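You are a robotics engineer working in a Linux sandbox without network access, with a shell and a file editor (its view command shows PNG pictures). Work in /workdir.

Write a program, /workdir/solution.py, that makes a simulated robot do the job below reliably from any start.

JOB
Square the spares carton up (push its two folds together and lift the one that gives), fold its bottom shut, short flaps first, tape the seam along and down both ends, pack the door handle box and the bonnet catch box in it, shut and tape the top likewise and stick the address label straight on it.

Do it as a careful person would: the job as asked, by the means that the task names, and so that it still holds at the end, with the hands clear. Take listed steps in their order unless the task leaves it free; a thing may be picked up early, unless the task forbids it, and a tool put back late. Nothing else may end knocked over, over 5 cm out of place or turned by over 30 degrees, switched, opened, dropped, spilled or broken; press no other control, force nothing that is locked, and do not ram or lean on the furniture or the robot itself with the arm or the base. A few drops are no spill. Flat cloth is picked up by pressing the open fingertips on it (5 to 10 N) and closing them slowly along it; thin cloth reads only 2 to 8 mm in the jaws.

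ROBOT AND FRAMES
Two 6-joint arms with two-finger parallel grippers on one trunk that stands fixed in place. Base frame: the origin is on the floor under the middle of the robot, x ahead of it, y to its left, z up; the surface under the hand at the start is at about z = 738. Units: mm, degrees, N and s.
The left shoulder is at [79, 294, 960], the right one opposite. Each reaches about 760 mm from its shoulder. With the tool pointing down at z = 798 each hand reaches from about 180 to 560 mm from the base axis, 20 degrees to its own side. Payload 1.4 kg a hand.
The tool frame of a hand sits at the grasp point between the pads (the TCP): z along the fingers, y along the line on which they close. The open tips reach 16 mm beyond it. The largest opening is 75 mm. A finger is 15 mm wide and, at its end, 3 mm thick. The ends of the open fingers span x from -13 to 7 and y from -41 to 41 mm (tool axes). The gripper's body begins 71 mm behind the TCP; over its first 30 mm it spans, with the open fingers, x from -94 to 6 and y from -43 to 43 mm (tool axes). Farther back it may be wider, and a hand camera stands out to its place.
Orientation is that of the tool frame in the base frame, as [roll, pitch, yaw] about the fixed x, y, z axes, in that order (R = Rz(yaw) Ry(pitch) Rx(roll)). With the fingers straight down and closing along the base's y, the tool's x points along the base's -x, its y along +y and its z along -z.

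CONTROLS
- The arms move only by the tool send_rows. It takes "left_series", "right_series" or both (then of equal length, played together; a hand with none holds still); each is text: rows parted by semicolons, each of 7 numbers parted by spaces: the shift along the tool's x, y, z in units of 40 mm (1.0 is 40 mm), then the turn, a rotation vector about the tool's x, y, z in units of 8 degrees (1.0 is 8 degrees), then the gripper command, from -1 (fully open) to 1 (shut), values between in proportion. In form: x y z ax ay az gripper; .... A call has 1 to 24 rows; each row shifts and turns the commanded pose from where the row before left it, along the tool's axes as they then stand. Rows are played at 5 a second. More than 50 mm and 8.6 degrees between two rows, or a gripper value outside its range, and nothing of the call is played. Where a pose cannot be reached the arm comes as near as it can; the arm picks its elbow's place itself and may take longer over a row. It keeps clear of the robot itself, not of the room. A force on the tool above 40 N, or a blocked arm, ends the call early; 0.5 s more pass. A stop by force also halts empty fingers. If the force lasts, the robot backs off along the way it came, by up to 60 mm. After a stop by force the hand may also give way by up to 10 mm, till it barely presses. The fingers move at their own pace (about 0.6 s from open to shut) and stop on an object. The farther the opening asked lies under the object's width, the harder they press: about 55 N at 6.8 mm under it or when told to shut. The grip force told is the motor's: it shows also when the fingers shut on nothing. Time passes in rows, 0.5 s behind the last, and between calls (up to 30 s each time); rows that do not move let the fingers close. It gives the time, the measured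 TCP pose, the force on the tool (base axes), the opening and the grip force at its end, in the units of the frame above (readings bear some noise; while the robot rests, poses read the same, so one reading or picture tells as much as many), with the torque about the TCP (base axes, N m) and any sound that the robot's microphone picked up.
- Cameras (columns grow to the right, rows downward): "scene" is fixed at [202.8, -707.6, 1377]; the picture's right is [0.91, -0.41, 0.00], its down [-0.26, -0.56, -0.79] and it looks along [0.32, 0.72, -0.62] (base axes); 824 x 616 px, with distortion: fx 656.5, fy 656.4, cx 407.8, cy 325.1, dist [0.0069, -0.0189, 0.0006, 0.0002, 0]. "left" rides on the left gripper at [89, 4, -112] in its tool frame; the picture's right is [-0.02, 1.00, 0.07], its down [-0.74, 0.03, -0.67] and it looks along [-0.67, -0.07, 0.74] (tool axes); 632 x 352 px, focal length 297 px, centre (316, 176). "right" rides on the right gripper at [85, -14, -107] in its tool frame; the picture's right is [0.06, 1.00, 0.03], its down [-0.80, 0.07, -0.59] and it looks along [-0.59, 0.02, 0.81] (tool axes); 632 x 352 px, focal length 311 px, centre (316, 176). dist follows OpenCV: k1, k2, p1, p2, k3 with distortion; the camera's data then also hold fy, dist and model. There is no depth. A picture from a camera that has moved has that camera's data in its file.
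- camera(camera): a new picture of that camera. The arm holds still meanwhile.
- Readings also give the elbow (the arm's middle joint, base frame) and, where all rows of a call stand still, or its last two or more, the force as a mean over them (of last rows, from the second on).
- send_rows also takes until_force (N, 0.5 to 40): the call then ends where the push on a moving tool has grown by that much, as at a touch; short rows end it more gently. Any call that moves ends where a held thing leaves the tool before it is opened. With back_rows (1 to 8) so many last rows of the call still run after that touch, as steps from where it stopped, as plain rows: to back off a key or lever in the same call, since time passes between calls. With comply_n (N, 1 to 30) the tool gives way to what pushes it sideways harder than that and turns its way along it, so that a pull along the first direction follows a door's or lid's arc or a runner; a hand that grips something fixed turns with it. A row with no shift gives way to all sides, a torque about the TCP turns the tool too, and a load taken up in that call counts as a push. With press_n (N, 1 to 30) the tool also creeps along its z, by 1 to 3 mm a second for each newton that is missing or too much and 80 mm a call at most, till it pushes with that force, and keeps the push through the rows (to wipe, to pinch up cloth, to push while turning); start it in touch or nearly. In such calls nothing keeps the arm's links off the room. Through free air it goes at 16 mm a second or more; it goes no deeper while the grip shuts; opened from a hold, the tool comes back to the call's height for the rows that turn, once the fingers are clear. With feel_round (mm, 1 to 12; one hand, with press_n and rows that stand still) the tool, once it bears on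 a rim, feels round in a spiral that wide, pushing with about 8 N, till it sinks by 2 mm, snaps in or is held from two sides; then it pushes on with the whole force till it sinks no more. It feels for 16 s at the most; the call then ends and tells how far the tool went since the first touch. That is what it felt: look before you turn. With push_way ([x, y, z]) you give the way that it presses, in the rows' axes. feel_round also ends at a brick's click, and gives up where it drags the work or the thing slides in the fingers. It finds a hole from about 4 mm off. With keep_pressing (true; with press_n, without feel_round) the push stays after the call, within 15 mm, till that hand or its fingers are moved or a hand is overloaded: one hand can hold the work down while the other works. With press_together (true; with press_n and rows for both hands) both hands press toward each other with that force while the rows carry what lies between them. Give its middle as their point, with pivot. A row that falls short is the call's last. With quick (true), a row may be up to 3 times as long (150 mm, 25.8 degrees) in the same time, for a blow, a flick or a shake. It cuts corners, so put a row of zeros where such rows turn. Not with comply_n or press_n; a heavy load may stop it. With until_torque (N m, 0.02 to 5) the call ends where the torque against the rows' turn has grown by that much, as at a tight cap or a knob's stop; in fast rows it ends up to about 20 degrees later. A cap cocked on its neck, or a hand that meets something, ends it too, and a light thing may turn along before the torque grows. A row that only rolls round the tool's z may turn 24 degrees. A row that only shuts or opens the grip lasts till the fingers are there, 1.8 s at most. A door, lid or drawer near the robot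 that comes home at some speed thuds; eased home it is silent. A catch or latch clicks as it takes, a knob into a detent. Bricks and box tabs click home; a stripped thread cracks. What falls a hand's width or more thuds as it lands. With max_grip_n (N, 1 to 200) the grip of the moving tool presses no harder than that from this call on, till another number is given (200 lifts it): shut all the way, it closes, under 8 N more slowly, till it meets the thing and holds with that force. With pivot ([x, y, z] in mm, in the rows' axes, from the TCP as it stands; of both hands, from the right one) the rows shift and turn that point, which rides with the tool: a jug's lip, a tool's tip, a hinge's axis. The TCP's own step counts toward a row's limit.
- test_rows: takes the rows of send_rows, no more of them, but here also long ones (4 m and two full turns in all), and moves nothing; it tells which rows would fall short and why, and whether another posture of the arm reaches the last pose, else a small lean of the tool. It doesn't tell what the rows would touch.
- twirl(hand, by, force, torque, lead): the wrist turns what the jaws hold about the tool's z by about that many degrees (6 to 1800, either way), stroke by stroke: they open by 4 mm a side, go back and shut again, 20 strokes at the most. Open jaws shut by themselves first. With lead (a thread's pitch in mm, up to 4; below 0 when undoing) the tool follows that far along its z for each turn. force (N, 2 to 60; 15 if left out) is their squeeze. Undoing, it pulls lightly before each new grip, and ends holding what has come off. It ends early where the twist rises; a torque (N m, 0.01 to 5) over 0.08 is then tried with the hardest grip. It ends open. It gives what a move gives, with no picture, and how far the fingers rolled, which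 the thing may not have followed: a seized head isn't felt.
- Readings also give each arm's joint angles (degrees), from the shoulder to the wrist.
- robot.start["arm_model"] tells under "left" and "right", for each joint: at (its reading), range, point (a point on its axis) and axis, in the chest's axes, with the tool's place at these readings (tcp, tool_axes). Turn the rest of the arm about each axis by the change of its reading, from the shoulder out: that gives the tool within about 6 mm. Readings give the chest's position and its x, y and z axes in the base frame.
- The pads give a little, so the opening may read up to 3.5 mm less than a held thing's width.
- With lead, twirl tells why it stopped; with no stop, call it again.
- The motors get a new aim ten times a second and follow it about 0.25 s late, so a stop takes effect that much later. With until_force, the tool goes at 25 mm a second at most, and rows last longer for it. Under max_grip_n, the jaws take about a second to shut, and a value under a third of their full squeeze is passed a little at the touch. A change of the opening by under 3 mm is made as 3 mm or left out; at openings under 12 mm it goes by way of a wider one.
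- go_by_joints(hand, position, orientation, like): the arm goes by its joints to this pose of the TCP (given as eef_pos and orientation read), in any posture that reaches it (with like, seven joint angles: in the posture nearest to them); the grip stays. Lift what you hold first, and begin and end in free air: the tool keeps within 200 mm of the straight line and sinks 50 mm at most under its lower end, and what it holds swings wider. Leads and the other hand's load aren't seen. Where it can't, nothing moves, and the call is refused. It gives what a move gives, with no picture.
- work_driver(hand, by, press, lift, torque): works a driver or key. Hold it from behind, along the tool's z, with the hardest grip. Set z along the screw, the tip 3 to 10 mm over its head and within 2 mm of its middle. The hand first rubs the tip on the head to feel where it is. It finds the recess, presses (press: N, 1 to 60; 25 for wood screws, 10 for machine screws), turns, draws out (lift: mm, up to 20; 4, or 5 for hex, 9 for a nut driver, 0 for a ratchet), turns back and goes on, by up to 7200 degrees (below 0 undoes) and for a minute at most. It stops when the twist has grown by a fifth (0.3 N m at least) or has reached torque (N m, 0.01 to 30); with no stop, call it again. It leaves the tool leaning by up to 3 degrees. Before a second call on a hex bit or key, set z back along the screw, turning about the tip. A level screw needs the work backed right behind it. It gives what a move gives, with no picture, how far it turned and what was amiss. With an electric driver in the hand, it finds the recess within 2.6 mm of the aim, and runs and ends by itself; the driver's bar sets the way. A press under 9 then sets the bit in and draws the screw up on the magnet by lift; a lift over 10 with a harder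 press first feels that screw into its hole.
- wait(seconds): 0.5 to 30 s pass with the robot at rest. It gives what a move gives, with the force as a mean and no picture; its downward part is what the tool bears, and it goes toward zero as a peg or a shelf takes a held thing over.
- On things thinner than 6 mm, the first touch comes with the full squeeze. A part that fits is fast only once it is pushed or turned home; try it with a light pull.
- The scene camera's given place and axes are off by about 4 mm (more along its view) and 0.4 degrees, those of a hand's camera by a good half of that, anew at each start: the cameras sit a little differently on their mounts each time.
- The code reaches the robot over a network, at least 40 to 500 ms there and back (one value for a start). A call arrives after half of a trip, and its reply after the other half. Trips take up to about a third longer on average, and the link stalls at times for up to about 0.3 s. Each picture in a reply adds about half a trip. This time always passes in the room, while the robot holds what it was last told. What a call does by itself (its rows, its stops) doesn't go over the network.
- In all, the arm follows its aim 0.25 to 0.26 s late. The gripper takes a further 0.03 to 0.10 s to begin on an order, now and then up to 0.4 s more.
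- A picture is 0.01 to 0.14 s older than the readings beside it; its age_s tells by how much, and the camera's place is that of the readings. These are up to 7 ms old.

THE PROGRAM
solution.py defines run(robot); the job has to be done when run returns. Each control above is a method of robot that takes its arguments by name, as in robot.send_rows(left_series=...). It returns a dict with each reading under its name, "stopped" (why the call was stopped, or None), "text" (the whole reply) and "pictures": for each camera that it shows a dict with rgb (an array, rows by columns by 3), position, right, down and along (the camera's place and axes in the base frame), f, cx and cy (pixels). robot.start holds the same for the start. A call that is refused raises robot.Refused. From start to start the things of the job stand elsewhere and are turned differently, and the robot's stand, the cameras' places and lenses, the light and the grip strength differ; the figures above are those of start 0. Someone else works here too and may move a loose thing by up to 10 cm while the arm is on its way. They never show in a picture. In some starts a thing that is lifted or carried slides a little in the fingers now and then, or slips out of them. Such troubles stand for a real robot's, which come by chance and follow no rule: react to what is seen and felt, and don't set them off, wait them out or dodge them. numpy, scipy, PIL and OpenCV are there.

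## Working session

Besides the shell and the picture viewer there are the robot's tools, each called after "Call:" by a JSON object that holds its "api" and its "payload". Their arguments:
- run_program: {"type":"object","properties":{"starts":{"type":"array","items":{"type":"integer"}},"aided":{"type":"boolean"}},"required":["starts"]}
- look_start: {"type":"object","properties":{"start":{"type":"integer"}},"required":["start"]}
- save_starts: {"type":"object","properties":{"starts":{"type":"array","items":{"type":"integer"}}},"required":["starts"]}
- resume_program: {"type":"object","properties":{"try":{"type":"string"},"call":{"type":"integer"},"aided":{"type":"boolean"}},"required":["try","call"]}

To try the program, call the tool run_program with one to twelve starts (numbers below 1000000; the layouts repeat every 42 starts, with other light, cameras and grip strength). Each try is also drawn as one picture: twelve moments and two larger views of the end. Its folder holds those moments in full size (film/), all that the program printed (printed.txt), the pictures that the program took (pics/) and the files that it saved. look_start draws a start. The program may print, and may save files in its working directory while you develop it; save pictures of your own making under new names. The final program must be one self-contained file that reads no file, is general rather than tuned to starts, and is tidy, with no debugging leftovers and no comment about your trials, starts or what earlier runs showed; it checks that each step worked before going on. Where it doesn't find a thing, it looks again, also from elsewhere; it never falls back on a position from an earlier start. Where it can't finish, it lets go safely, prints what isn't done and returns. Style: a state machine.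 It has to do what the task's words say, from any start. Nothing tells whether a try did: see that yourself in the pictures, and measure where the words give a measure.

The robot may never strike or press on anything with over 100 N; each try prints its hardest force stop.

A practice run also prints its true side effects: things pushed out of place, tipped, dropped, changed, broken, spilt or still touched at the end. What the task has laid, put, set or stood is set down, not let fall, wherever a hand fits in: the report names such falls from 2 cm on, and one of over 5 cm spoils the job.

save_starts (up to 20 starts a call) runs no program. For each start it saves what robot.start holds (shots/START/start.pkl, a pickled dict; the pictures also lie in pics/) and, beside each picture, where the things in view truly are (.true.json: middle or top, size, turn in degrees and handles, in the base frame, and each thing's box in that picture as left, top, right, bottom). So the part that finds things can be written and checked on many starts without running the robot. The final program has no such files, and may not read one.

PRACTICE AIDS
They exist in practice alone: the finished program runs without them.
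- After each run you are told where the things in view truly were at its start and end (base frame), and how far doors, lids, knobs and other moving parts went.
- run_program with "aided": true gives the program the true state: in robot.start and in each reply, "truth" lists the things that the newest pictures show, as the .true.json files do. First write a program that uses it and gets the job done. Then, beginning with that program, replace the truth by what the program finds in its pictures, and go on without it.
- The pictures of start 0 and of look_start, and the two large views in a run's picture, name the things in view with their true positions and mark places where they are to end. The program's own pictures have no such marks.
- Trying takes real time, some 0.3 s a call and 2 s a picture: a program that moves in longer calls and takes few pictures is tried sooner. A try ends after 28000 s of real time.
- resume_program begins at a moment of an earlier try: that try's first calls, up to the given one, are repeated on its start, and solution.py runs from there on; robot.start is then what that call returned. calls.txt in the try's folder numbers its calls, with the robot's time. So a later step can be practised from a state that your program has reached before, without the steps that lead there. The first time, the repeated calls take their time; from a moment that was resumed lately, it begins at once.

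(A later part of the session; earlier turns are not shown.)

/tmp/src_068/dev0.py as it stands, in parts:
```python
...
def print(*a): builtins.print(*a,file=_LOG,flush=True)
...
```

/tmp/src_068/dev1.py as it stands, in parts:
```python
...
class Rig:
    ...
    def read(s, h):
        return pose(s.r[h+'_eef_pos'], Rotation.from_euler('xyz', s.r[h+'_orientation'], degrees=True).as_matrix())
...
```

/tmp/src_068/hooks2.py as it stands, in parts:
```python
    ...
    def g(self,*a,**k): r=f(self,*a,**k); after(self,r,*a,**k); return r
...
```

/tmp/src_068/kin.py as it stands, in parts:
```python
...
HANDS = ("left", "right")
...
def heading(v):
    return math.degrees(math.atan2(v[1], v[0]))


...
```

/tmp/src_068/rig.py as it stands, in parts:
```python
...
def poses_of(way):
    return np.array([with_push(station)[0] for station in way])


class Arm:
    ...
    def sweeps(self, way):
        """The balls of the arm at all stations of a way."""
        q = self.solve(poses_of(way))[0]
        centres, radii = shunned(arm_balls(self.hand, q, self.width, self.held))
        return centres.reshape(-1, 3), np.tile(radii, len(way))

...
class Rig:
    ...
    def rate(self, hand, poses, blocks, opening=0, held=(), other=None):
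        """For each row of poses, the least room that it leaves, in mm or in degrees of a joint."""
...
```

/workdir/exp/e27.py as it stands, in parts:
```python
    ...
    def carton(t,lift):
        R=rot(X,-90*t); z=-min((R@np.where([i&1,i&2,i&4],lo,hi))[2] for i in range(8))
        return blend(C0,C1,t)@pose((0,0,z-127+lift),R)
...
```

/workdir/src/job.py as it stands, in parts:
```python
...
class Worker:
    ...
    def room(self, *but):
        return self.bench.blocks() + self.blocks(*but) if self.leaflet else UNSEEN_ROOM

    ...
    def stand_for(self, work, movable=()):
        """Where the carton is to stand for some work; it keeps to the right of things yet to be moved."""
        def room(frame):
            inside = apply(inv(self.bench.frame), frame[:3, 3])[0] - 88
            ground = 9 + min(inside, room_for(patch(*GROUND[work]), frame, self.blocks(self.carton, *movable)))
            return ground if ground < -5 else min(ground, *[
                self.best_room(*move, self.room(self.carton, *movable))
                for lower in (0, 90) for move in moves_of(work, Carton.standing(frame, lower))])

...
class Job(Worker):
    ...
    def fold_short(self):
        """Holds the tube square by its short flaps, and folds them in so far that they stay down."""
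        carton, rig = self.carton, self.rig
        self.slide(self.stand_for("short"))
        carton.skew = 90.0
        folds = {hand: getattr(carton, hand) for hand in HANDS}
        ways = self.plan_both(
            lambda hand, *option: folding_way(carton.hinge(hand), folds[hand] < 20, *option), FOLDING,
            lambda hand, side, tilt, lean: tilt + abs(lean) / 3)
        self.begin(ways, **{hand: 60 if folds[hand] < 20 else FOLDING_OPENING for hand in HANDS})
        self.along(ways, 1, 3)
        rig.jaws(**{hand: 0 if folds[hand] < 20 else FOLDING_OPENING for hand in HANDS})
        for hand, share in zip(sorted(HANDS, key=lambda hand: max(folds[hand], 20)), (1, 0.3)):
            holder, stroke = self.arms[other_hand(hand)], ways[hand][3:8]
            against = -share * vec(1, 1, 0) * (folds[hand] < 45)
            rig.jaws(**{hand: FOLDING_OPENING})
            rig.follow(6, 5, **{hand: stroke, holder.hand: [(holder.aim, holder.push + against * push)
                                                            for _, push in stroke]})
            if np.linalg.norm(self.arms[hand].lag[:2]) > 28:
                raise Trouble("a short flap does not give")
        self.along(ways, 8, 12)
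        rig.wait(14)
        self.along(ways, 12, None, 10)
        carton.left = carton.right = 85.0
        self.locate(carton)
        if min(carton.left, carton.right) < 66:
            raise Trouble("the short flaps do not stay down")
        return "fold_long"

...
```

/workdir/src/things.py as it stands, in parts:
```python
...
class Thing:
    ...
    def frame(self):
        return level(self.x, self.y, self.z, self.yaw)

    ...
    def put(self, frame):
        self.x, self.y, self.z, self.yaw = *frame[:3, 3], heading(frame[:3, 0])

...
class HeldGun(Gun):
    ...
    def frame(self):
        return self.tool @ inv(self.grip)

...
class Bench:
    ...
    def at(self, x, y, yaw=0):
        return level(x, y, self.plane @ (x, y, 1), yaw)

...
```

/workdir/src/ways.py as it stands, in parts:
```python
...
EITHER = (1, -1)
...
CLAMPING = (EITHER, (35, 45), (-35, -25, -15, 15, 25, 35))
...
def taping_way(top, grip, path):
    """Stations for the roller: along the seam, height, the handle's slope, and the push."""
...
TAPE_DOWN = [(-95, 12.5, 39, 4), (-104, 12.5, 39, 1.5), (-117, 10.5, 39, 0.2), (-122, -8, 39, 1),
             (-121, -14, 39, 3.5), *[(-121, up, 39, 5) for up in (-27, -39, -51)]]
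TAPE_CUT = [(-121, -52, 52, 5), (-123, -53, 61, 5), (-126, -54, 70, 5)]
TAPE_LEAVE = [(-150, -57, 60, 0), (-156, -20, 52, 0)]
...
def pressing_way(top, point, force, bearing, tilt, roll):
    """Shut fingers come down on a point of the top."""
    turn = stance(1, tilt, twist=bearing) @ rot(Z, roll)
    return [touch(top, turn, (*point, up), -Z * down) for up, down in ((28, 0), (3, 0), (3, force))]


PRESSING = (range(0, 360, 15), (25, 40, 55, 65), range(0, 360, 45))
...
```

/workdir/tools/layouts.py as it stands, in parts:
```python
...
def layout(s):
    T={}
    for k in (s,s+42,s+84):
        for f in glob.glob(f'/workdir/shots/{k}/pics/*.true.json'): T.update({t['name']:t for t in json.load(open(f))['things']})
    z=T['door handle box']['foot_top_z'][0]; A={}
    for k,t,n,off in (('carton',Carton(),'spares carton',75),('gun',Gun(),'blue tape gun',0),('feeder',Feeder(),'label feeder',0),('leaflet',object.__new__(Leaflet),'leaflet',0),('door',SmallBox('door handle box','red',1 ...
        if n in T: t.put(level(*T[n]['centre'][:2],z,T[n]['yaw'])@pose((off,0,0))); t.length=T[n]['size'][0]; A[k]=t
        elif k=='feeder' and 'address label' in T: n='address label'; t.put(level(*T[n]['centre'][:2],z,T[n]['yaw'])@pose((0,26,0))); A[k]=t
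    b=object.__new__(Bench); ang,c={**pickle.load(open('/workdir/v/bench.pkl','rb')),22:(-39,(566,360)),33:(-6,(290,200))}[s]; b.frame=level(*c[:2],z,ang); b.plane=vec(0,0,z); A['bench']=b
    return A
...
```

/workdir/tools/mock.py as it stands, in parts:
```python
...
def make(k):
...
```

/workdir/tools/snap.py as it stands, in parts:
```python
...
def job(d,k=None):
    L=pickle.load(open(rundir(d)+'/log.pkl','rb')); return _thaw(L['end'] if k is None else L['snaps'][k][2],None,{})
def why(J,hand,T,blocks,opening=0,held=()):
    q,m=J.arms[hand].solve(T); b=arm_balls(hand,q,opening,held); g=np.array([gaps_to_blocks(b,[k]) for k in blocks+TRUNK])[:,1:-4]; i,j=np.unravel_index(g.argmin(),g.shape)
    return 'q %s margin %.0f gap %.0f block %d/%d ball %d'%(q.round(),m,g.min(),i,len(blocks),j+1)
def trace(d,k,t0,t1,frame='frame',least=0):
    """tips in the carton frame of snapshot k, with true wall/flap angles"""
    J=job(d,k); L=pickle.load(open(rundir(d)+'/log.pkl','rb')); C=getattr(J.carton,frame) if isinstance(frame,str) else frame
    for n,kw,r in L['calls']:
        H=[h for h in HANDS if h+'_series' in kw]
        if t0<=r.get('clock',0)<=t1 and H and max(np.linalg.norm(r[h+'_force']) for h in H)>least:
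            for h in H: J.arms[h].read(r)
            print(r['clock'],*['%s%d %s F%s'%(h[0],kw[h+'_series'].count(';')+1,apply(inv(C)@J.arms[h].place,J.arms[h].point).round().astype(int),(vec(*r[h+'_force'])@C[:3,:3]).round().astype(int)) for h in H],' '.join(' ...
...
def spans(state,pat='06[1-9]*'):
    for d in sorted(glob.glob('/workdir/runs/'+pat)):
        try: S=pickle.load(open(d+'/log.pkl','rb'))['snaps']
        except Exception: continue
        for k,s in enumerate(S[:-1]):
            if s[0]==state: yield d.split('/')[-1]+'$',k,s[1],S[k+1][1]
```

Call:
{"api": "run_program", "payload": {"starts": [12,33,22,24,6,15], "aided": true}}

```text
start 12: the program ran to its end; ended at 783 s after 426 calls; force stops 0; side effects: none; picture: runs/069_start12/film.png
truly, at the start (base frame, mm): spares carton middle [335.0, -171.0, 744.0], turned -123.0 degrees; door handle box middle [697.0, 36.0, 762.0], turned -107.0 degrees; spares carton inside top [298.0, -147.0, 821.0], turned -123.0 degrees; bonnet catch box middle [459.0, 1.0, 763.0], turned 107.0 degrees; address label middle [679.0, -119.0, 818.0], turned -146.0 degrees; spares carton left wall middle [352.0, -146.0, 751.0], turned to 2.0 degrees (shut 90.0, open 0.0); spares carton left top flap middle [423.0, -193.0, 751.0], turned to 0.0 degrees (shut 90.0, open 0.0); spares carton front top flap middle [410.0, -220.0, 744.0], turned to 0.0 degrees (shut 90.0, open 0.0); spares carton back wall middle [253.0, -296.0, 753.0], turned to 178.0 degrees (shut 90.0, open 0.0); spares carton left bottom flap middle [281.0, -99.0, 751.0], turned to 0.0 degrees (shut 90.0, open 0.0); spares carton front bottom flap middle [261.0, -122.0, 744.0], turned to 0.0 degrees (shut 90.0, open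 0.0); spares carton back top flap middle [327.0, -345.0, 753.0], turned to 0.0 degrees (shut 90.0, open 0.0); spares carton back bottom flap middle [179.0, -247.0, 753.0], turned to 0.0 degrees (shut 90.0, open 0.0); spares carton right top flap middle [307.0, -368.0, 747.0], turned to -0.0 degrees (shut 90.0, open 0.0); blue tape gun middle [188.0, -523.0, 771.0], turned -12.0 degrees; label feeder middle [693.0, -141.0, 780.0], turned -146.0 degrees
truly, at the end (base frame, mm): spares carton middle [374.0, -67.0, 869.0], turned -45.0 degrees; door handle box middle [697.0, 36.0, 762.0], turned -107.0 degrees; spares carton inside top [428.0, -13.0, 914.0], turned -45.0 degrees; bonnet catch box middle [531.0, 68.0, 763.0], turned 117.0 degrees; address label middle [679.0, -119.0, 818.0], turned -146.0 degrees; spares carton front bottom flap middle [373.0, -67.0, 958.0], turned to -1.3 degrees (shut 90.0, open 0.0); spares carton left bottom flap middle [381.0, 33.0, 916.0], turned to 89.6 degrees (shut 90.0, open 0.0); spares carton back bottom flap middle [467.0, 16.0, 944.0], turned to 49.9 degrees (shut 90.0, open 0.0); spares carton right bottom flap middle [480.0, -63.0, 917.0], turned to 88.7 degrees (shut 90.0, open 0.0); spares carton left wall middle [356.0, 61.0, 869.0], turned to 87.4 degrees (shut 90.0, open 0.0); spares carton back wall middle [487.0, 37.0, 869.0], turned to 92.6 degrees (shut 90.0, open 0.0); spares carton right wall middle [506.0, -91.0, 869.0], turned to 87.4 degrees (shut 90.0, open 0.0); spares carton front top flap middle [374.0, -66.0, 780.0], turned to 0.7 degrees (shut 90.0, open 0.0); spares carton left top flap middle [356.0, 61.0, 784.0], turned to 0.0 degrees (shut 90.0, open 0.0); spares carton back top flap middle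 [487.0, 36.0, 780.0], turned to 1.2 degrees (shut 90.0, open 0.0); spares carton right top flap middle [506.0, -91.0, 784.0], turned to -0.1 degrees (shut 90.0, open 0.0)
truly, parts that move: spares carton left wall turns from 90 (shut) to 0 (open) degrees: 2 at the start, 2 to 135 on the way, 87.4 at the end; spares carton left top flap turns from 90 (shut) to 0 (open) degrees: 0 at the start, 0 to 0 on the way, 0 at the end; spares carton front top flap turns from 90 (shut) to 0 (open) degrees: 0 at the start, -0.7 to 2.8 on the way, 0.7 at the end; spares carton back wall turns from 90 (shut) to 0 (open) degrees: 178 at the start, 45 to 178 on the way, 92.6 at the end; spares carton left bottom flap turns from 90 (shut) to 0 (open) degrees: 0 at the start, -16 to 147.8 on the way, 89.6 at the end; spares carton front bottom flap turns from 90 (shut) to 0 (open) degrees: 0 at the start, -13.3 to 0.1 on the way, -1.3 at the end; spares carton back top flap turns from 90 (shut) to 0 (open) degrees: 0 at the start, 0 to 10.3 on the way, 1.2 at the end; spares carton back bottom flap turns from 90 (shut) to 0 (open) degrees: 0 at the start, -18.3 to 85.3 on the way, 49.9 at the end

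start 33: the program ran to its end; ended at 1132 s after 580 calls; force stops 0; side effects: parcel gun is still touched; picture: runs/069_start33/film.png
truly, at the start (base frame, mm): spares carton middle [436.0, -344.0, 741.0], turned -112.0 degrees; door handle box middle [466.0, -35.0, 756.0], turned 105.0 degrees; spares carton inside top [394.0, -327.0, 817.0], turned -112.0 degrees; bonnet catch box middle [356.0, -81.0, 757.0], turned -127.0 degrees; address label middle [592.0, -21.0, 814.0], turned -120.0 degrees; spares carton front bottom flap middle [353.0, -311.0, 741.0], turned to 0.0 degrees (shut 90.0, open 0.0); spares carton back bottom flap middle [298.0, -450.0, 750.0], turned to 0.0 degrees (shut 90.0, open 0.0); spares carton left bottom flap middle [368.0, -284.0, 747.0], turned to 0.0 degrees (shut 90.0, open 0.0); spares carton back wall middle [380.0, -483.0, 750.0], turned to 178.0 degrees (shut 90.0, open 0.0); spares carton left wall middle [447.0, -316.0, 747.0], turned to 2.0 degrees (shut 90.0, open 0.0); spares carton left top flap middle [526.0, -347.0, 747.0], turned to 0.0 degrees (shut 90.0, open 0.0); spares carton front top flap middle [518.0, -377.0, 741.0], turned to 0.0 degrees (shut 90.0, open 0.0); spares carton back top flap middle [463.0, -516.0, 750.0], turned to 0.0 degrees (shut 90.0, open 0.0); leaflet middle [728.0, -367.0, 872.0], turned -104.0 degrees; blue tape gun middle [507.0, -679.0, 768.0], turned -11.0 degrees
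truly, at the end (base frame, mm): spares carton middle [375.0, -146.0, 865.0], turned -42.0 degrees; door handle box middle [440.0, 98.0, 756.0], turned 101.0 degrees; spares carton inside top [427.0, -90.0, 910.0], turned -42.0 degrees; bonnet catch box middle [341.0, 55.0, 757.0], turned -140.0 degrees; address label middle [592.0, -21.0, 814.0], turned -120.0 degrees; blue tape gun middle [301.0, 19.0, 1058.0], turned -40.0 degrees; spares carton left bottom flap middle [377.0, -47.0, 912.0], turned to 90.3 degrees (shut 90.0, open 0.0); spares carton left wall middle [350.0, -20.0, 865.0], turned to 87.4 degrees (shut 90.0, open 0.0); spares carton front bottom flap middle [401.0, -118.0, 916.0], turned to 90.3 degrees (shut 90.0, open 0.0); spares carton back bottom flap middle [458.0, -65.0, 916.0], turned to 90.3 degrees (shut 90.0, open 0.0); spares carton back wall middle [483.0, -37.0, 865.0], turned to 92.6 degrees (shut 90.0, open 0.0); spares carton left top flap middle [350.0, -20.0, 781.0], turned to 0.4 degrees (shut 90.0, open 0.0); spares carton back top flap middle [483.0, -37.0, 777.0], turned to 0.2 degrees (shut 90.0, open 0.0); spares carton right wall middle [509.0, -163.0, 865.0], turned to 87.4 degrees (shut 90.0, open 0.0)
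truly, parts that move: spares carton front bottom flap turns from 90 (shut) to 0 (open) degrees: 0 at the start, -14 to 90.4 on the way, 90.3 at the end; spares carton back bottom flap turns from 90 (shut) to 0 (open) degrees: 0 at the start, -17.5 to 90.3 on the way, 90.3 at the end; spares carton left bottom flap turns from 90 (shut) to 0 (open) degrees: 0 at the start, -16.1 to 149.6 on the way, 90.3 at the end; spares carton back wall turns from 90 (shut) to 0 (open) degrees: 178 at the start, 45 to 178 on the way, 92.6 at the end; spares carton left wall turns from 90 (shut) to 0 (open) degrees: 2 at the start, 2 to 135 on the way, 87.4 at the end; spares carton left top flap turns from 90 (shut) to 0 (open) degrees: 0 at the start, 0 to 0.5 on the way, 0.4 at the end; spares carton front top flap turns from 90 (shut) to 0 (open) degrees: 0 at the start, -1.6 to 4.5 on the way, 0.9 at the end; spares carton back top flap turns from 90 (shut) to 0 (open) degrees: 0 at the start, -0.6 to 3 on the way, 0.2 at the end

start 22: the program ran to its end; ended at 792 s after 387 calls; force stops 0; side effects: none; picture: runs/069_start22/film.png
truly, at the start (base frame, mm): spares carton middle [455.0, -87.0, 749.0], turned -133.0 degrees; door handle box middle [623.0, 43.0, 767.0], turned -91.0 degrees; spares carton inside top [422.0, -57.0, 826.0], turned -133.0 degrees; bonnet catch box middle [582.0, 195.0, 768.0], turned 133.0 degrees; address label middle [711.0, -58.0, 823.0], turned -138.0 degrees; spares carton back bottom flap middle [288.0, -136.0, 759.0], turned to 0.0 degrees (shut 90.0, open 0.0); spares carton back wall middle [353.0, -197.0, 759.0], turned to 178.0 degrees (shut 90.0, open 0.0); spares carton front bottom flap middle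 [390.0, -26.0, 749.0], turned to 0.0 degrees (shut 90.0, open 0.0); spares carton back top flap middle [418.0, -257.0, 759.0], turned to 0.0 degrees (shut 90.0, open 0.0); spares carton left bottom flap middle [413.0, -7.0, 756.0], turned to 0.0 degrees (shut 90.0, open 0.0); spares carton left wall middle [475.0, -65.0, 756.0], turned to 2.0 degrees (shut 90.0, open 0.0); spares carton front top flap middle [520.0, -147.0, 749.0], turned to 0.0 degrees (shut 90.0, open 0.0); spares carton left top flap middle [538.0, -123.0, 756.0], turned to 0.0 degrees (shut 90.0, open 0.0); blue tape gun middle [208.0, -503.0, 777.0], turned 48.0 degrees
truly, at the end (base frame, mm): spares carton middle [426.0, -50.0, 874.0], turned -34.0 degrees; door handle box middle [539.0, 136.0, 767.0], turned -39.0 degrees; spares carton inside top [469.0, 14.0, 919.0], turned -34.0 degrees; bonnet catch box middle [582.0, 195.0, 768.0], turned 133.0 degrees; address label middle [711.0, -58.0, 823.0], turned -138.0 degrees; spares carton front bottom flap middle [426.0, -51.0, 963.0], turned to -1.3 degrees (shut 90.0, open 0.0); spares carton left bottom flap middle [414.0, 49.0, 922.0], turned to 88.9 degrees (shut 90.0, open 0.0); spares carton back bottom flap middle [501.0, 49.0, 949.0], turned to 51.4 degrees (shut 90.0, open 0.0); spares carton left wall middle [384.0, 72.0, 874.0], turned to 87.4 degrees (shut 90.0, open 0.0); spares carton right bottom flap middle [530.0, -26.0, 922.0], turned to 88.7 degrees (shut 90.0, open 0.0); spares carton back wall middle [518.0, 73.0, 874.0], turned to 92.6 degrees (shut 90.0, open 0.0); spares carton left top flap middle [384.0, 71.0, 789.0], turned to 1.3 degrees (shut 90.0, open 0.0); spares carton front top flap middle [426.0, -50.0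, 785.0], turned to 0.3 degrees (shut 90.0, open 0.0); spares carton back top flap middle [517.0, 73.0, 785.0], turned to 1.3 degrees (shut 90.0, open 0.0); spares carton right top flap middle [560.0, -48.0, 789.0], turned to 0.0 degrees (shut 90.0, open 0.0); label feeder middle [728.0, -78.0, 785.0], turned -138.0 degrees
truly, parts that move: spares carton back bottom flap turns from 90 (shut) to 0 (open) degrees: 0 at the start, -17.5 to 84.6 on the way, 51.4 at the end; spares carton back wall turns from 90 (shut) to 0 (open) degrees: 178 at the start, 45 to 178 on the way, 92.6 at the end; spares carton front bottom flap turns from 90 (shut) to 0 (open) degrees: 0 at the start, -13.4 to 0.2 on the way, -1.3 at the end; spares carton back top flap turns from 90 (shut) to 0 (open) degrees: 0 at the start, 0 to 10.4 on the way, 1.3 at the end; spares carton left bottom flap turns from 90 (shut) to 0 (open) degrees: 0 at the start, -16.2 to 148.2 on the way, 88.9 at the end; spares carton left wall turns from 90 (shut) to 0 (open) degrees: 2 at the start, 2 to 135 on the way, 87.4 at the end; spares carton front top flap turns from 90 (shut) to 0 (open) degrees: 0 at the start, -0.5 to 3.3 on the way, 0.3 at the end; spares carton left top flap turns from 90 (shut) to 0 (open) degrees: 0 at the start, 0 to 2.1 on the way, 1.3 at the end

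start 24: the program ran to its end; ended at 959 s after 470 calls; force stops 0; side effects: none; picture: runs/069_start24/film.png
truly, at the start (base frame, mm): door handle box middle [381.0, 267.0, 754.0], turned 107.0 degrees; spares carton inside top [418.0, -65.0, 815.0], turned -151.0 degrees; bonnet catch box middle [560.0, 260.0, 755.0], turned -30.0 degrees; address label middle [518.0, 147.0, 812.0], turned -94.0 degrees; spares carton back bottom flap middle [265.0, -98.0, 748.0], turned to 0.0 degrees (shut 90.0, open 0.0); spares carton back wall middle [308.0, -176.0, 748.0], turned to 178.0 degrees (shut 90.0, open 0.0); spares carton front bottom flap middle [397.0, -26.0, 739.0], turned to 0.0 degrees (shut 90.0, open 0.0); spares carton left bottom flap middle [425.0, -15.0, 745.0], turned to 0.0 degrees (shut 90.0, open 0.0); spares carton left wall middle [466.0, -90.0, 745.0], turned to 2.0 degrees (shut 90.0, open 0.0); spares carton back top flap middle [351.0, -254.0, 748.0], turned to 0.0 degrees (shut 90.0, open 0.0); spares carton right top flap middle [323.0, -265.0, 741.0], turned to -0.0 degrees (shut 90.0, open 0.0); spares carton front top flap middle [482.0, -182.0, 739.0], turned to 0.0 degrees (shut 90.0, open 0.0); spares carton left top flap middle [507.0, -164.0, 745.0], turned to 0.0 degrees (shut 90.0, open 0.0); label feeder middle [544.0, 145.0, 774.0], turned -94.0 degrees; blue tape gun middle [428.0, -488.0, 766.0], turned 39.0 degrees
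truly, at the end (base frame, mm): spares carton middle [409.0, -48.0, 863.0], turned -38.0 degrees; door handle box middle [381.0, 267.0, 754.0], turned 107.0 degrees; spares carton inside top [456.0, 12.0, 908.0], turned -38.0 degrees; bonnet catch box middle [560.0, 260.0, 755.0], turned -30.0 degrees; spares carton front bottom flap middle [407.0, -51.0, 952.0], turned to -4.8 degrees (shut 90.0, open 0.0); spares carton left bottom flap middle [403.0, 51.0, 910.0], turned to 91.0 degrees (shut 90.0, open 0.0); spares carton back bottom flap middle [491.0, 47.0, 940.0], turned to 47.6 degrees (shut 90.0, open 0.0); spares carton left wall middle [374.0, 76.0, 863.0], turned to 87.4 degrees (shut 90.0, open 0.0); spares carton right bottom flap middle [514.0, -30.0, 911.0], turned to 88.7 degrees (shut 90.0, open 0.0); spares carton back wall middle [508.0, 69.0, 863.0], turned to 92.6 degrees (shut 90.0, open 0.0); spares carton left top flap middle [374.0, 76.0, 779.0], turned to -0.0 degrees (shut 90.0, open 0.0); spares carton right wall middle [543.0, -55.0, 863.0], turned to 87.4 degrees (shut 90.0, open 0.0); spares carton front top flap middle [410.0, -48.0, 775.0], turned to 0.5 degrees (shut 90.0, open 0.0); spares carton back top flap middle [508.0, 69.0, 775.0], turned to 0.3 degrees (shut 90.0, open 0.0); spares carton right top flap middle [543.0, -55.0, 779.0], turned to 0.0 degrees (shut 90.0, open 0.0); label feeder middle [544.0, 145.0, 774.0], turned -94.0 degrees
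truly, parts that move: spares carton back bottom flap turns from 90 (shut) to 0 (open) degrees: 0 at the start, -19.6 to 75.7 on the way, 47.6 at the end; spares carton back wall turns from 90 (shut) to 0 (open) degrees: 178 at the start, 45 to 178 on the way, 92.6 at the end; spares carton front bottom flap turns from 90 (shut) to 0 (open) degrees: 0 at the start, -15.7 to 0 on the way, -4.8 at the end; spares carton left bottom flap turns from 90 (shut) to 0 (open) degrees: 0 at the start, -15.8 to 150.7 on the way, 91 at the end; spares carton left wall turns from 90 (shut) to 0 (open) degrees: 2 at the start, 2 to 135 on the way, 87.4 at the end; spares carton back top flap turns from 90 (shut) to 0 (open) degrees: 0 at the start, -2.6 to 6.8 on the way, 0.3 at the end; spares carton right top flap turns from 90 (shut) to 0 (open) degrees: -0 at the start, -0 to -0 on the way, 0 at the end; spares carton front top flap turns from 90 (shut) to 0 (open) degrees: 0 at the start, -2.1 to 2.9 on the way, 0.5 at the end

start 6: the program ran to its end; ended at 747 s after 398 calls; force stops 0; side effects: none; picture: runs/069_start6/film.png
truly, at the start (base frame, mm): door handle box middle [485.0, 40.0, 755.0], turned 103.0 degrees; spares carton inside top [461.0, -149.0, 815.0], turned -117.0 degrees; bonnet catch box middle [436.0, 181.0, 756.0], turned -165.0 degrees; address label middle [593.0, 119.0, 812.0], turned -71.0 degrees; spares carton back bottom flap middle [353.0, -262.0, 747.0], turned to 0.0 degrees (shut 90.0, open 0.0); spares carton front bottom flap middle [421.0, -128.0, 738.0], turned to 0.0 degrees (shut 90.0, open 0.0); spares carton left bottom flap middle [438.0, -103.0, 745.0], turned to 0.0 degrees (shut 90.0, open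 0.0); spares carton right bottom flap middle [342.0, -290.0, 741.0], turned to -0.0 degrees (shut 90.0, open 0.0); spares carton back wall middle [432.0, -302.0, 747.0], turned to 178.0 degrees (shut 90.0, open 0.0); spares carton left wall middle [514.0, -142.0, 745.0], turned to 2.0 degrees (shut 90.0, open 0.0); spares carton right wall middle [418.0, -329.0, 741.0], turned to 2.0 degrees (shut 90.0, open 0.0); spares carton back top flap middle [511.0, -343.0, 747.0], turned to 0.0 degrees (shut 90.0, open 0.0); spares carton front top flap middle [579.0, -210.0, 738.0], turned to 0.0 degrees (shut 90.0, open 0.0); spares carton left top flap middle [590.0, -181.0, 745.0], turned to 0.0 degrees (shut 90.0, open 0.0); spares carton right top flap middle [493.0, -368.0, 741.0], turned to -0.0 degrees (shut 90.0, open 0.0); label feeder middle [618.0, 127.0, 774.0], turned -71.0 degrees
truly, at the end (base frame, mm): spares carton middle [439.0, -45.0, 863.0], turned -42.0 degrees; door handle box middle [348.0, 158.0, 755.0], turned 96.0 degrees; spares carton inside top [490.0, 12.0, 908.0], turned -42.0 degrees; bonnet catch box middle [436.0, 181.0, 756.0], turned -165.0 degrees; address label middle [593.0, 119.0, 812.0], turned -71.0 degrees; spares carton front bottom flap middle [438.0, -45.0, 952.0], turned to -1.2 degrees (shut 90.0, open 0.0); spares carton left bottom flap middle [441.0, 55.0, 910.0], turned to 89.7 degrees (shut 90.0, open 0.0); spares carton back bottom flap middle [528.0, 45.0, 941.0], turned to 44.7 degrees (shut 90.0, open 0.0); spares carton left wall middle [414.0, 82.0, 863.0], turned to 87.7 degrees (shut 90.0, open 0.0); spares carton right bottom flap middle [544.0, -35.0, 911.0], turned to 88.5 degrees (shut 90.0, open 0.0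); spares carton back wall middle [546.0, 65.0, 863.0], turned to 92.3 degrees (shut 90.0, open 0.0); spares carton right wall middle [572.0, -62.0, 863.0], turned to 87.7 degrees (shut 90.0, open 0.0); spares carton left top flap middle [414.0, 81.0, 778.0], turned to 1.3 degrees (shut 90.0, open 0.0); spares carton front top flap middle [439.0, -44.0, 774.0], turned to 0.9 degrees (shut 90.0, open 0.0); spares carton back top flap middle [546.0, 64.0, 774.0], turned to 1.4 degrees (shut 90.0, open 0.0); spares carton right top flap middle [572.0, -62.0, 778.0], turned to -0.0 degrees (shut 90.0, open 0.0)
truly, parts that move: spares carton back bottom flap turns from 90 (shut) to 0 (open) degrees: 0 at the start, -18.1 to 70.7 on the way, 44.7 at the end; spares carton front bottom flap turns from 90 (shut) to 0 (open) degrees: 0 at the start, -13.8 to 0.2 on the way, -1.2 at the end; spares carton left bottom flap turns from 90 (shut) to 0 (open) degrees: 0 at the start, -15.1 to 148.1 on the way, 89.7 at the end; spares carton right bottom flap turns from 90 (shut) to 0 (open) degrees: -0 at the start, -25.2 to 143.9 on the way, 88.5 at the end; spares carton back wall turns from 90 (shut) to 0 (open) degrees: 178 at the start, 45 to 178 on the way, 92.3 at the end; spares carton left wall turns from 90 (shut) to 0 (open) degrees: 2 at the start, 2 to 135 on the way, 87.7 at the end; spares carton right wall turns from 90 (shut) to 0 (open) degrees: 2 at the start, 2 to 135 on the way, 87.7 at the end; spares carton back top flap turns from 90 (shut) to 0 (open) degrees: 0 at the start, -1.9 to 10.6 on the way, 1.4 at the end

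start 15: the program ran to its end; ended at 1150 s after 613 calls; force stops 0; side effects: parcel left bottom is still touched; parcel back bottom is still touched; parcel gun is still touched; picture: runs/069_start15/film.png
truly, at the start (base frame, mm): spares carton middle [352.0, -223.0, 740.0], turned -49.0 degrees; door handle box middle [286.0, 11.0, 756.0], turned 59.0 degrees; spares carton inside top [318.0, -252.0, 817.0], turned -49.0 degrees; bonnet catch box middle [400.0, 125.0, 757.0], turned -49.0 degrees; address label middle [547.0, 11.0, 814.0], turned -60.0 degrees; spares carton left bottom flap middle [268.0, -256.0, 747.0], turned to 0.0 degrees (shut 90.0, open 0.0); spares carton front bottom flap middle [285.0, -281.0, 740.0], turned to 0.0 degrees (shut 90.0, open 0.0); spares carton left wall middle [332.0, -200.0, 747.0], turned to 2.0 degrees (shut 90.0, open 0.0); spares carton back bottom flap middle [383.0, -394.0, 749.0], turned to 0.0 degrees (shut 90.0, open 0.0); spares carton left top flap middle [396.0, -144.0, 747.0], turned to 0.0 degrees (shut 90.0, open 0.0); spares carton back wall middle [450.0, -336.0, 749.0], turned to 178.0 degrees (shut 90.0, open 0.0); spares carton right bottom flap middle [406.0, -414.0, 743.0], turned to -0.0 degrees (shut 90.0, open 0.0); spares carton front top flap middle [419.0, -164.0, 740.0], turned to 0.0 degrees (shut 90.0, open 0.0); spares carton back top flap middle [517.0, -277.0, 749.0], turned to 0.0 degrees (shut 90.0, open 0.0); label feeder middle [570.0, 24.0, 776.0], turned -60.0 degrees; blue tape gun middle [474.0, -550.0, 768.0], turned 40.0 degrees
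truly, at the end (base frame, mm): spares carton middle [366.0, -153.0, 865.0], turned -43.0 degrees; door handle box middle [265.0, 32.0, 756.0], turned 58.0 degrees; spares carton inside top [418.0, -96.0, 910.0], turned -43.0 degrees; spares carton left bottom flap middle [368.0, -53.0, 909.0], turned to 94.0 degrees (shut 90.0, open 0.0); spares carton left wall middle [342.0, -26.0, 865.0], turned to 87.4 degrees (shut 90.0, open 0.0); blue tape gun middle [463.0, -149.0, 1075.0], turned -33.0 degrees; spares carton back bottom flap middle [449.0, -72.0, 915.0], turned to 90.4 degrees (shut 90.0, open 0.0); spares carton front bottom flap middle [366.0, -152.0, 954.0], turned to 1.4 degrees (shut 90.0, open 0.0); spares carton back wall middle [474.0, -44.0, 865.0], turned to 92.6 degrees (shut 90.0, open 0.0); spares carton left top flap middle [342.0, -27.0, 780.0], turned to 1.5 degrees (shut 90.0, open 0.0); spares carton right bottom flap middle [472.0, -144.0, 912.0], turned to 90.1 degrees (shut 90.0, open 0.0); spares carton front top flap middle [364.0, -154.0, 776.0], turned to -2.9 degrees (shut 90.0, open 0.0); spares carton right wall middle [499.0, -171.0, 865.0], turned to 87.4 degrees (shut 90.0, open 0.0); spares carton right top flap middle [499.0, -171.0, 780.0], turned to -0.0 degrees (shut 90.0, open 0.0); label feeder middle [570.0, 24.0, 776.0], turned -60.0 degrees; leaflet middle [769.0, -221.0, 871.0], turned -93.0 degrees
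truly, parts that move: spares carton left bottom flap turns from 90 (shut) to 0 (open) degrees: 0 at the start, -16.2 to 150.5 on the way, 94 at the end; spares carton front bottom flap turns from 90 (shut) to 0 (open) degrees: 0 at the start, -13.4 to 7.7 on the way, 1.4 at the end; spares carton left wall turns from 90 (shut) to 0 (open) degrees: 2 at the start, 2 to 135 on the way, 87.4 at the end; spares carton back bottom flap turns from 90 (shut) to 0 (open) degrees: 0 at the start, -19.4 to 90.4 on the way, 90.4 at the end; spares carton left top flap turns from 90 (shut) to 0 (open) degrees: 0 at the start, 0 to 1.5 on the way, 1.5 at the end; spares carton back wall turns from 90 (shut) to 0 (open) degrees: 178 at the start, 45 to 178 on the way, 92.6 at the end; spares carton right bottom flap turns from 90 (shut) to 0 (open) degrees: -0 at the start, -20.5 to 149.4 on the way, 90.1 at the end; spares carton front top flap turns from 90 (shut) to 0 (open) degrees: 0 at the start, -2.9 to 2.6 on the way, -2.9 at the end
```

```bash
cd /workdir; N=9 python3 s.py 069 | cut -c1-150; cat /tmp/m1.txt /tmp/m2.txt | grep -v " ok " | cut -c1-170; cat /tmp/m1.txt /tmp/m2.txt | grep -c " ok "; cat > /tmp/t.py <<'E'
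exec(open('/workdir/tools/snap.py').read())
for d,k,t0,t1 in list(spans('fold_long','069_start12'))[:1]:
    print(d,k); trace(d,k,t1-22,t1,job(d,k+1).carton.top,3)
E
python3 /tmp/t.py | cut -c1-150
```

```text
== 069_start12 14:recover t783 snaps
  [6:fold_short t368] fold_short: a short flap does not give
  [8:fold_short t414] fold_short: a short flap does not give
  [10:fold_short t456] fold_short: stopped in row 8 (right hand): the held thing left the tool; the commanded pose is now the measured one
  [13:fold_long t641] fold_long: the long flaps do not stay down
  Not done: fold the bottom; tape the bottom; pack the door handle box; pack the bonnet catch box; fold the top; tape the top; stick the label on stra
== 069_start15 19:recover t1150 snaps
  [7:fold_short t452] fold_short: stopped in row 1 (left hand): the held thing left the tool; the commanded pose is now the measured one
  [10:fold_long t584] see carton #90 (401 -23 -54) err [ -8 -10 -14] 4.5 skew 87/87 rblf 87/90 33/53 99/90 42/0 TILT 166 0.84
  [10:fold_long t584] fold_long: the long flaps do not stay down
  [11:recover t736] see carton #93 (407 -21 -56) err [ -2 -7 -14] 1.9 skew 89/87 rblf 105/90 33/53 18/90 33/0 TILT 166 0.78
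  [12:fold_long t756] see carton #102 (406 -26 -70) err [ 1 -2 1] -0.9 skew 89/88 rblf 114/90 54/53 9/91 78/1 0.75
  [14:tape t946] tape: the tape did not take
  [18:tape t1092] tape: the tape did not take
  Not done: tape the bottom; pack the door handle box; pack the bonnet catch box; fold the top; tape the top; stick the label on straight; put the tap
== 069_start22 14:recover t792 snaps
  [4:square t364] see carton #62 (435 -28 -101) err [-2 -6 1] 1.1 skew 91/92 rblf 12/0 -3/0 -3/1 21/0 0.97
  [5:stand_up t427] see carton #65 (367 -68 -71) err [ -2 -11 1] 0.3 skew 90/88 rblf 3/-0 -6/-4 0/1 3/0 0.92
  [6:fold_short t472] see carton #68 (381 -77 -82) err [ 0 -10 1] 0.2 skew 78/77 rblf 6/-0 -3/-4 -3/1 0/0 0.92
  [7:fold_long t568] fold_long: the long flaps do not stay down
  [9:fold_long t746] fold_long: the right hand has no room for that
  [11:fold_long t768] fold_long: the right hand has no room for that
  [13:fold_long t791] fold_long: the right hand has no room for that
  Not done: fold the bottom; tape the bottom; pack the door handle box; pack the bonnet catch box; fold the top; tape the top; stick the label on stra
== 069_start24 15:recover t958 snaps
  [7:fold_short t457] fold_short: stopped in row 1 (left hand): the held thing left the tool; the commanded pose is now the measured one
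  [9:fold_short t503] fold_short: the short flaps do not stay down
  [12:fold_long t677] fold_long: the long flaps do not stay down
  [14:fold_long t848] fold_long: the long flaps do not stay down
  Not done: fold the bottom; tape the bottom; pack the door handle box; pack the bonnet catch box; fold the top; tape the top; stick the label on stra
== 069_start33 18:recover t1132 snaps 963
  [6:fold_short t448] fold_short: stopped in row 14 (left hand): the held thing left the tool; the commanded pose is now the measured one
  [7:recover t500] see carton #68 (396 -157 -74) err [ 6 -11 1] -0.4 skew 95/88 rblf 102/89 -3/-4 6/20 0/0 0.77
  [12:tape t878] sight #93 slid 10 swung -0.2 support 563
  [12:tape t878] tape: the left hand has no room for that
  tape #100 [ 2. 1. 1. 6. 24.] top min 14 nan 0 [28. 32. 26. 23. 23.]
  [14:check_tape t996] check_tape: the tape does not cover the seam
  [17:tape t1060] tape: the left hand has no room for that
  Not done: tape the bottom; pack the door handle box; pack the bonnet catch box; fold the top; tape the top; stick the label on straight; put the tap
== 069_start6 14:recover t746 snaps
  [6:fold_short t370] fold_short: the short flaps do not stay down
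  [9:fold_long t538] fold_long: the long flaps do not stay down
  [11:fold_long t715] fold_long: the right hand has no room for that
  [13:fold_long t741] fold_long: the right hand has no room for that
  Not done: fold the bottom; tape the bottom; pack the door handle box; pack the bonnet catch box; fold the top; tape the top; stick the label on stra
Traceback (most recent call last):
  File "/workdir/tools/mock.py", line 53, in <module>
    m,j=make(k); state='lay_out'; t0=time.time(); seq=[]
        ~~~~^^^
  File "/workdir/tools/mock.py", line 29, in make
    A=layout(k%42); j.bench=A['bench']; j.carton=A['carton']; j.boxes=[A['door'],A['bonnet']]; j.feeder=A.get('feeder') or Feeder(); j.gun=A.get('gun') or Gun(); j.leafle
  File "<string>", line 7, in layout
TypeError: SmallBox.__init__() takes 5 positional arguments but 6 were given
Traceback (most recent call last):
  File "/workdir/tools/mock.py", line 53, in <module>
    m,j=make(k); state='lay_out'; t0=time.time(); seq=[]
        ~~~~^^^
  File "/workdir/tools/mock.py", line 29, in make
    A=layout(k%42); j.bench=A['bench']; j.carton=A['carton']; j.boxes=[A['door'],A['bonnet']]; j.feeder=A.get('feeder') or Feeder(); j.gun=A.get('gun') or Gun(); j.leafle
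  File "<string>", line 7, in layout
TypeError: SmallBox.__init__() takes 5 positional arguments but 6 were given
3
069_start12$ 13
770.0 l15 [13 22 -5] F[-1 -1  3] r15 [  26 -182   51] F[1 1 1] bb83 rb90 lb90 lw87 bt4  T[ 0 17]
```

```bash
cd /workdir && grep -n "SmallBox" tools/layouts.py | cut -c1-250; cat > /tmp/t.py <<'E'
exec(open('/workdir/tools/snap.py').read())
for d,k,t0,t1 in list(spans('fold_long','069_start12'))[:1]+list(spans('fold_long','069_start33'))[:1]:
    print(d,k); trace(d,k,t1-56,t1,job(d,k+1).carton.top,3)
for d,k,t0,t1 in list(spans('fold_short','069_start12'))[:1]+list(spans('fold_short','069_start15'))[:1]+list(spans('fold_short','069_start6'))[:1]+list(spans('fold_short','069_start33'))[:1]:
    print(d,k); trace(d,k,max(t0,t1-62),t1,job(d,k+1).carton.top,2.5)
E
python3 /tmp/t.py | cut -c1-150
```

```text
7:    for k,t,n,off in (('carton',Carton(),'spares carton',75),('gun',Gun(),'blue tape gun',0),('feeder',Feeder(),'label feeder',0),('leaflet',object.__new__(Leaflet),'leaflet',0),('door',SmallBox('door handle box','red',128,(.346,.276),1),'door hand
069_start12$ 13
729.6 l13 [  1 -55 -26] F[-1 -1  5] r13 [  23 -158  -18] F[0 0 0] lb91 bb84 rb90 lw87 bt10  T[-2  9]
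770.0 l15 [13 22 -5] F[-1 -1  3] r15 [  25 -181   51] F[1 1 1] bb83 rb90 lb90 lw87 bt4  T[ 0 17]
069_start33$ 9
729.8 l17 [-22  14  -1] F[-1  1 13] r17 [-14 -79 -19] F[ 1 -1  0] bb90 lb90 rb91 lw87  
749.9 l24 [11 73  4] F[1 5 3] r24 [-14 -68  49] F[-1 -6  1] fb11 bb53 lb90 rb91 lw92  
755.2 l24 [11 76  4] F[1 0 3] r24 [-14 -27  -1] F[-1 -2 11] fb90 bb53 lb90 rb91 lw92 bt2  
756.0 l1 [11 79  4] F[0 0 3] r1 [-15 -26  -2] F[-1 -2 13] fb90 bb53 lb90 rb91 lw92 bt3  
069_start12$ 6
387.4 l24 [-68 -43  25] F[-6  0  8] r24 [126 -31  38] F[ 3 -1  1] lb32 rb-18 lw88 bb-4  
388.5 l3 [-67 -42  24] F[-7  1 11] r3 [127 -31  38] F[2 0 1] lb36 rb-18 lw88 bb-4  
069_start15$ 7
457.5 l19 [-107  -33   89] F[-2 -2 -2] lw89 bb-4  
470.7 l24 [-67 -36  28] F[-6 -1  7] r24 [126 -32  37] F[4 0 3] lb28 rb-19 lw89 bb-4  
471.9 l3 [-62 -36  24] F[-4  1 11] r3 [126 -32  36] F[ 2 -1  3] lb40 rb-19 lw89 bb-4  
069_start6$ 6
389.9 l24 [ -2 -35  23] F[-4  0  5] r24 [173 -31  35] F[3 1 3] rb-20 lb60 lw90 bb-4  
391.1 l3 [  1 -35  13] F[-3 -1  4] r3 [174 -31  35] F[1 1 1] rb-20 lb76 lw90 bb-4  
401.0 l15 [  6 -28 -47] F[7 0 4] r15 [105 -31 -15] F[ 3  0 22] rb-25 lb76 bb-4 lw89  
069_start33$ 6
469.7 l24 [-63 -41  26] F[-5  0  5] r24 [121 -29  38] F[2 0 0] lb36 rb-14 lw88 bb-4  
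470.9 l3 [-62 -39  24] F[-7 -1  9] r3 [122 -29  37] F[3 0 2] lb40 rb-14 lw88 bb-4  
476.9 l22 [-50 -39  25] F[-5  0  7] r22 [ 46 -36  15] F[3 1 2] lb39 rb77 lw88 bb-4  
480.5 l15 [-57 -41  20] F[-6 -2 30] r15 [ 71 -37 -51] F[-1  1  3] lb32 rb147 lw88 bb-4  
```

```bash
cd /workdir && sed -i 's/(.346,.276),1)/(.346,.276))/; s/(.611,.447),-1)/(.611,.447))/' tools/layouts.py && cat >> tools/snap.py <<'E'
def best(J,hand,make,options,room,show=True,**k):
    O=list(itertools.product(*options)); W=np.array([poses_of(make(*o)) for o in O]); r=J.rig.rate(hand,W,room,**k); o=r.argmax()
    each=[J.rig.rate(hand,T[None,None],room,**k)[0] for T in W[o]]; i=int(np.argmin(each))
    if show: print(hand,O[o],'room %.0f at %d:'%(r[o],i),why(J,hand,W[o][i],room,k.get('opening',0)))
    return W[o]
E
cat > /tmp/t.py <<'E'
exec(open('/workdir/tools/snap.py').read())
for d,k in (('069_start22$',9),('069_start6$',11)):
    J=job(d,k); c=J.carton; g=J.stand_for('long'); print(d,c.frame[:2,3],c.yaw,g[:2,3],heading(g[:3,0]))
    for h in HANDS: best(J,h,partial(sliding_way,c,g,h),CLAMPING,J.room(c))
    for h in HANDS: best(J,h,partial(sliding_way,c,g,h),(EITHER,(20,27,35,45),(-45,-35,-25,-15,15,25,35,45)),J.room(c))
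J=job('069_start33$',13); c=J.carton; a=J.arms['right']; print(c.frame[:2,3],c.yaw)
o=a.sweeps(taping_way(c.top,a.grip,TAPE_DOWN[::4] + TAPE_CUT + TAPE_LEAVE))
for p in ((0,32),(20,32),(40,32),(60,32),(0,50),(30,50),(60,50),(-30,50)):
    print(p,end=' '); best(J,'left',partial(pressing_way,c.top,p,15),PRESSING,J.room(c),other=o)
E
python3 /tmp/t.py | cut -c1-150
```

```text
069_start22$ [461.5  20.5] -33.37529531172317 [385. -70.] -41.0
left (1, 35, -25) room 44 at 5: q [-75.  15. 121.  29.  40.  53.] margin 46 gap 44 block 12/12 ball 14
right (-1, 35, 25) room -25 at 1: q [ 13.  73.  21.  90.  42. 143.] margin -25 gap 89 block 12/12 ball 1
left (1, 27, -25) room 48 at 3: q [-71.  22. 108.  40.  35.  57.] margin 48 gap 57 block 12/12 ball 14
right (1, 20, 45) room 26 at 0: q [ 15.  54.  52.  44.  41. -23.] margin 26 gap 118 block 12/12 ball 1
069_start6$ [482.   11.1] -42.22943756607974 [430. -70.] -41.0
left (1, 35, -35) room 40 at 5: q [-70.  27. 112.  30.  47.  54.] margin 41 gap 40 block 12/12 ball 14
right (1, 35, 35) room -21 at 0: q [ 10.  76.  14.  76.  46. -20.] margin -21 gap 84 block 12/12 ball 1
left (1, 27, -35) room 41 at 1: q [-54.  22. 118.  21.  39.  77.] margin 41 gap 108 block 12/12 ball 14
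right (1, 20, 45) room 43 at 0: q [ 12.  49.  66.  32.  37. -15.] margin 43 gap 126 block 12/12 ball 1
[429.3 -98.4] -43.17733820174015
(0, 32) left (45, 65, 225) room -5 at 1: q [-28.  38.  88.   7. -52.  -9.] margin 36 gap -5 block 1/9 ball 6
(20, 32) left (135, 65, 180) room -6 at 0: q [ -56.   29.  103.   -2.   50. -124.] margin -6 gap 132 block 1/9 ball 5
(40, 32) left (30, 40, 90) room -4 at 0: q [ -30.   65.   26.   76.  -38. -111.] margin -0 gap -4 block 1/9 ball 5
(60, 32) left (30, 65, 270) room -5 at 0: q [-30.  62.  34.  52. -60.  54.] margin 5 gap -1 block 1/9 ball 5
(0, 50) left (60, 65, 225) room -1 at 1: q [-28.  31. 102. -10. -40. -22.] margin 48 gap -0 block 1/9 ball 7
(30, 50) left (30, 65, 315) room -4 at 1: q [-28.  45.  72.  34. -61. 103.] margin 12 gap -4 block 1/9 ball 5
(60, 50) left (45, 55, 225) room -4 at 1: q [-30.  59.  42.  42. -44.  -2.] margin 13 gap -4 block 1/9 ball 5
(-30, 50) left (45, 55, 270) room 2 at 1: q [-30.  29.  92.  22. -44.  43.] margin 44 gap 10 block 1/9 ball 7
```

```bash
cd /workdir && cat > /tmp/t.py <<'E'
exec(open('/workdir/tools/snap.py').read())
J=job('069_start33$',13); c=J.carton; a=J.arms['right']; print(J.bench.frame[:3,3],heading(J.bench.frame[:3,0]),J.stands['tape'][:2,3],[b.frame[:2,3] for b in J.boxes])
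for xy in ((429,-98),(412,-100),(412,-120),(412,-140)):
  c.put(J.bench.at(*xy,-43)); o=a.sweeps(taping_way(c.top,a.grip,TAPE_DOWN[::4] + TAPE_CUT + TAPE_LEAVE)); R=[]
  for p in ((0,32),(0,55),(-30,55),(-60,55),(-60,32),(80,0),(80,-40)):
    O=list(itertools.product(*PRESSING)); W=np.array([poses_of(pressing_way(c.top,p,15,*k)) for k in O]); R.append(J.rig.rate('left',W,J.room(c),other=o).max())
  print(xy,np.round(R))
E
python3 /tmp/t.py | cut -c1-150; grep -A3 "^1[01] " runs/069_start33/out.txt | cut -c1-120
```

```text
[289.8 194.1 734.3] -7.0 [ 412. -160.] [array([440., 100.]), array([340.,  40.])]
(429, -98) [-5. -1.  4. -1. -3. -6. -5.]
(412, -100) [ 5.  5.  8.  7. -0. -1. -7.]
(412, -120) [10. 14. 10. 13.  5. -1. -6.]
(412, -140) [16. 21. 20. 17.  5.  2. -5.]
10 take_gun t783 cpu110
  see carton #86 (429 -98 -43) err [1 0 1] -0.8 skew 88/87 rblf 87/91 51/53 114/90 51/53 0.85
  see tape g #87 (504 -686 -10) err [2 2 0] 0.8  0.83
  see tape g #88 (504 -687 -11) err [2 1 0] 0.4  0.61
--
11 take_gun t854 cpu117
  see tape g #89 (457 -700 16) err [1 7 0] 0.7  0.66
  see tape g #90 (455 -702 15) err [0 5 0] 0.4  0.42
  see tape g #90 (455 -701 15) err [0 5 0] 0.5  0.49
```

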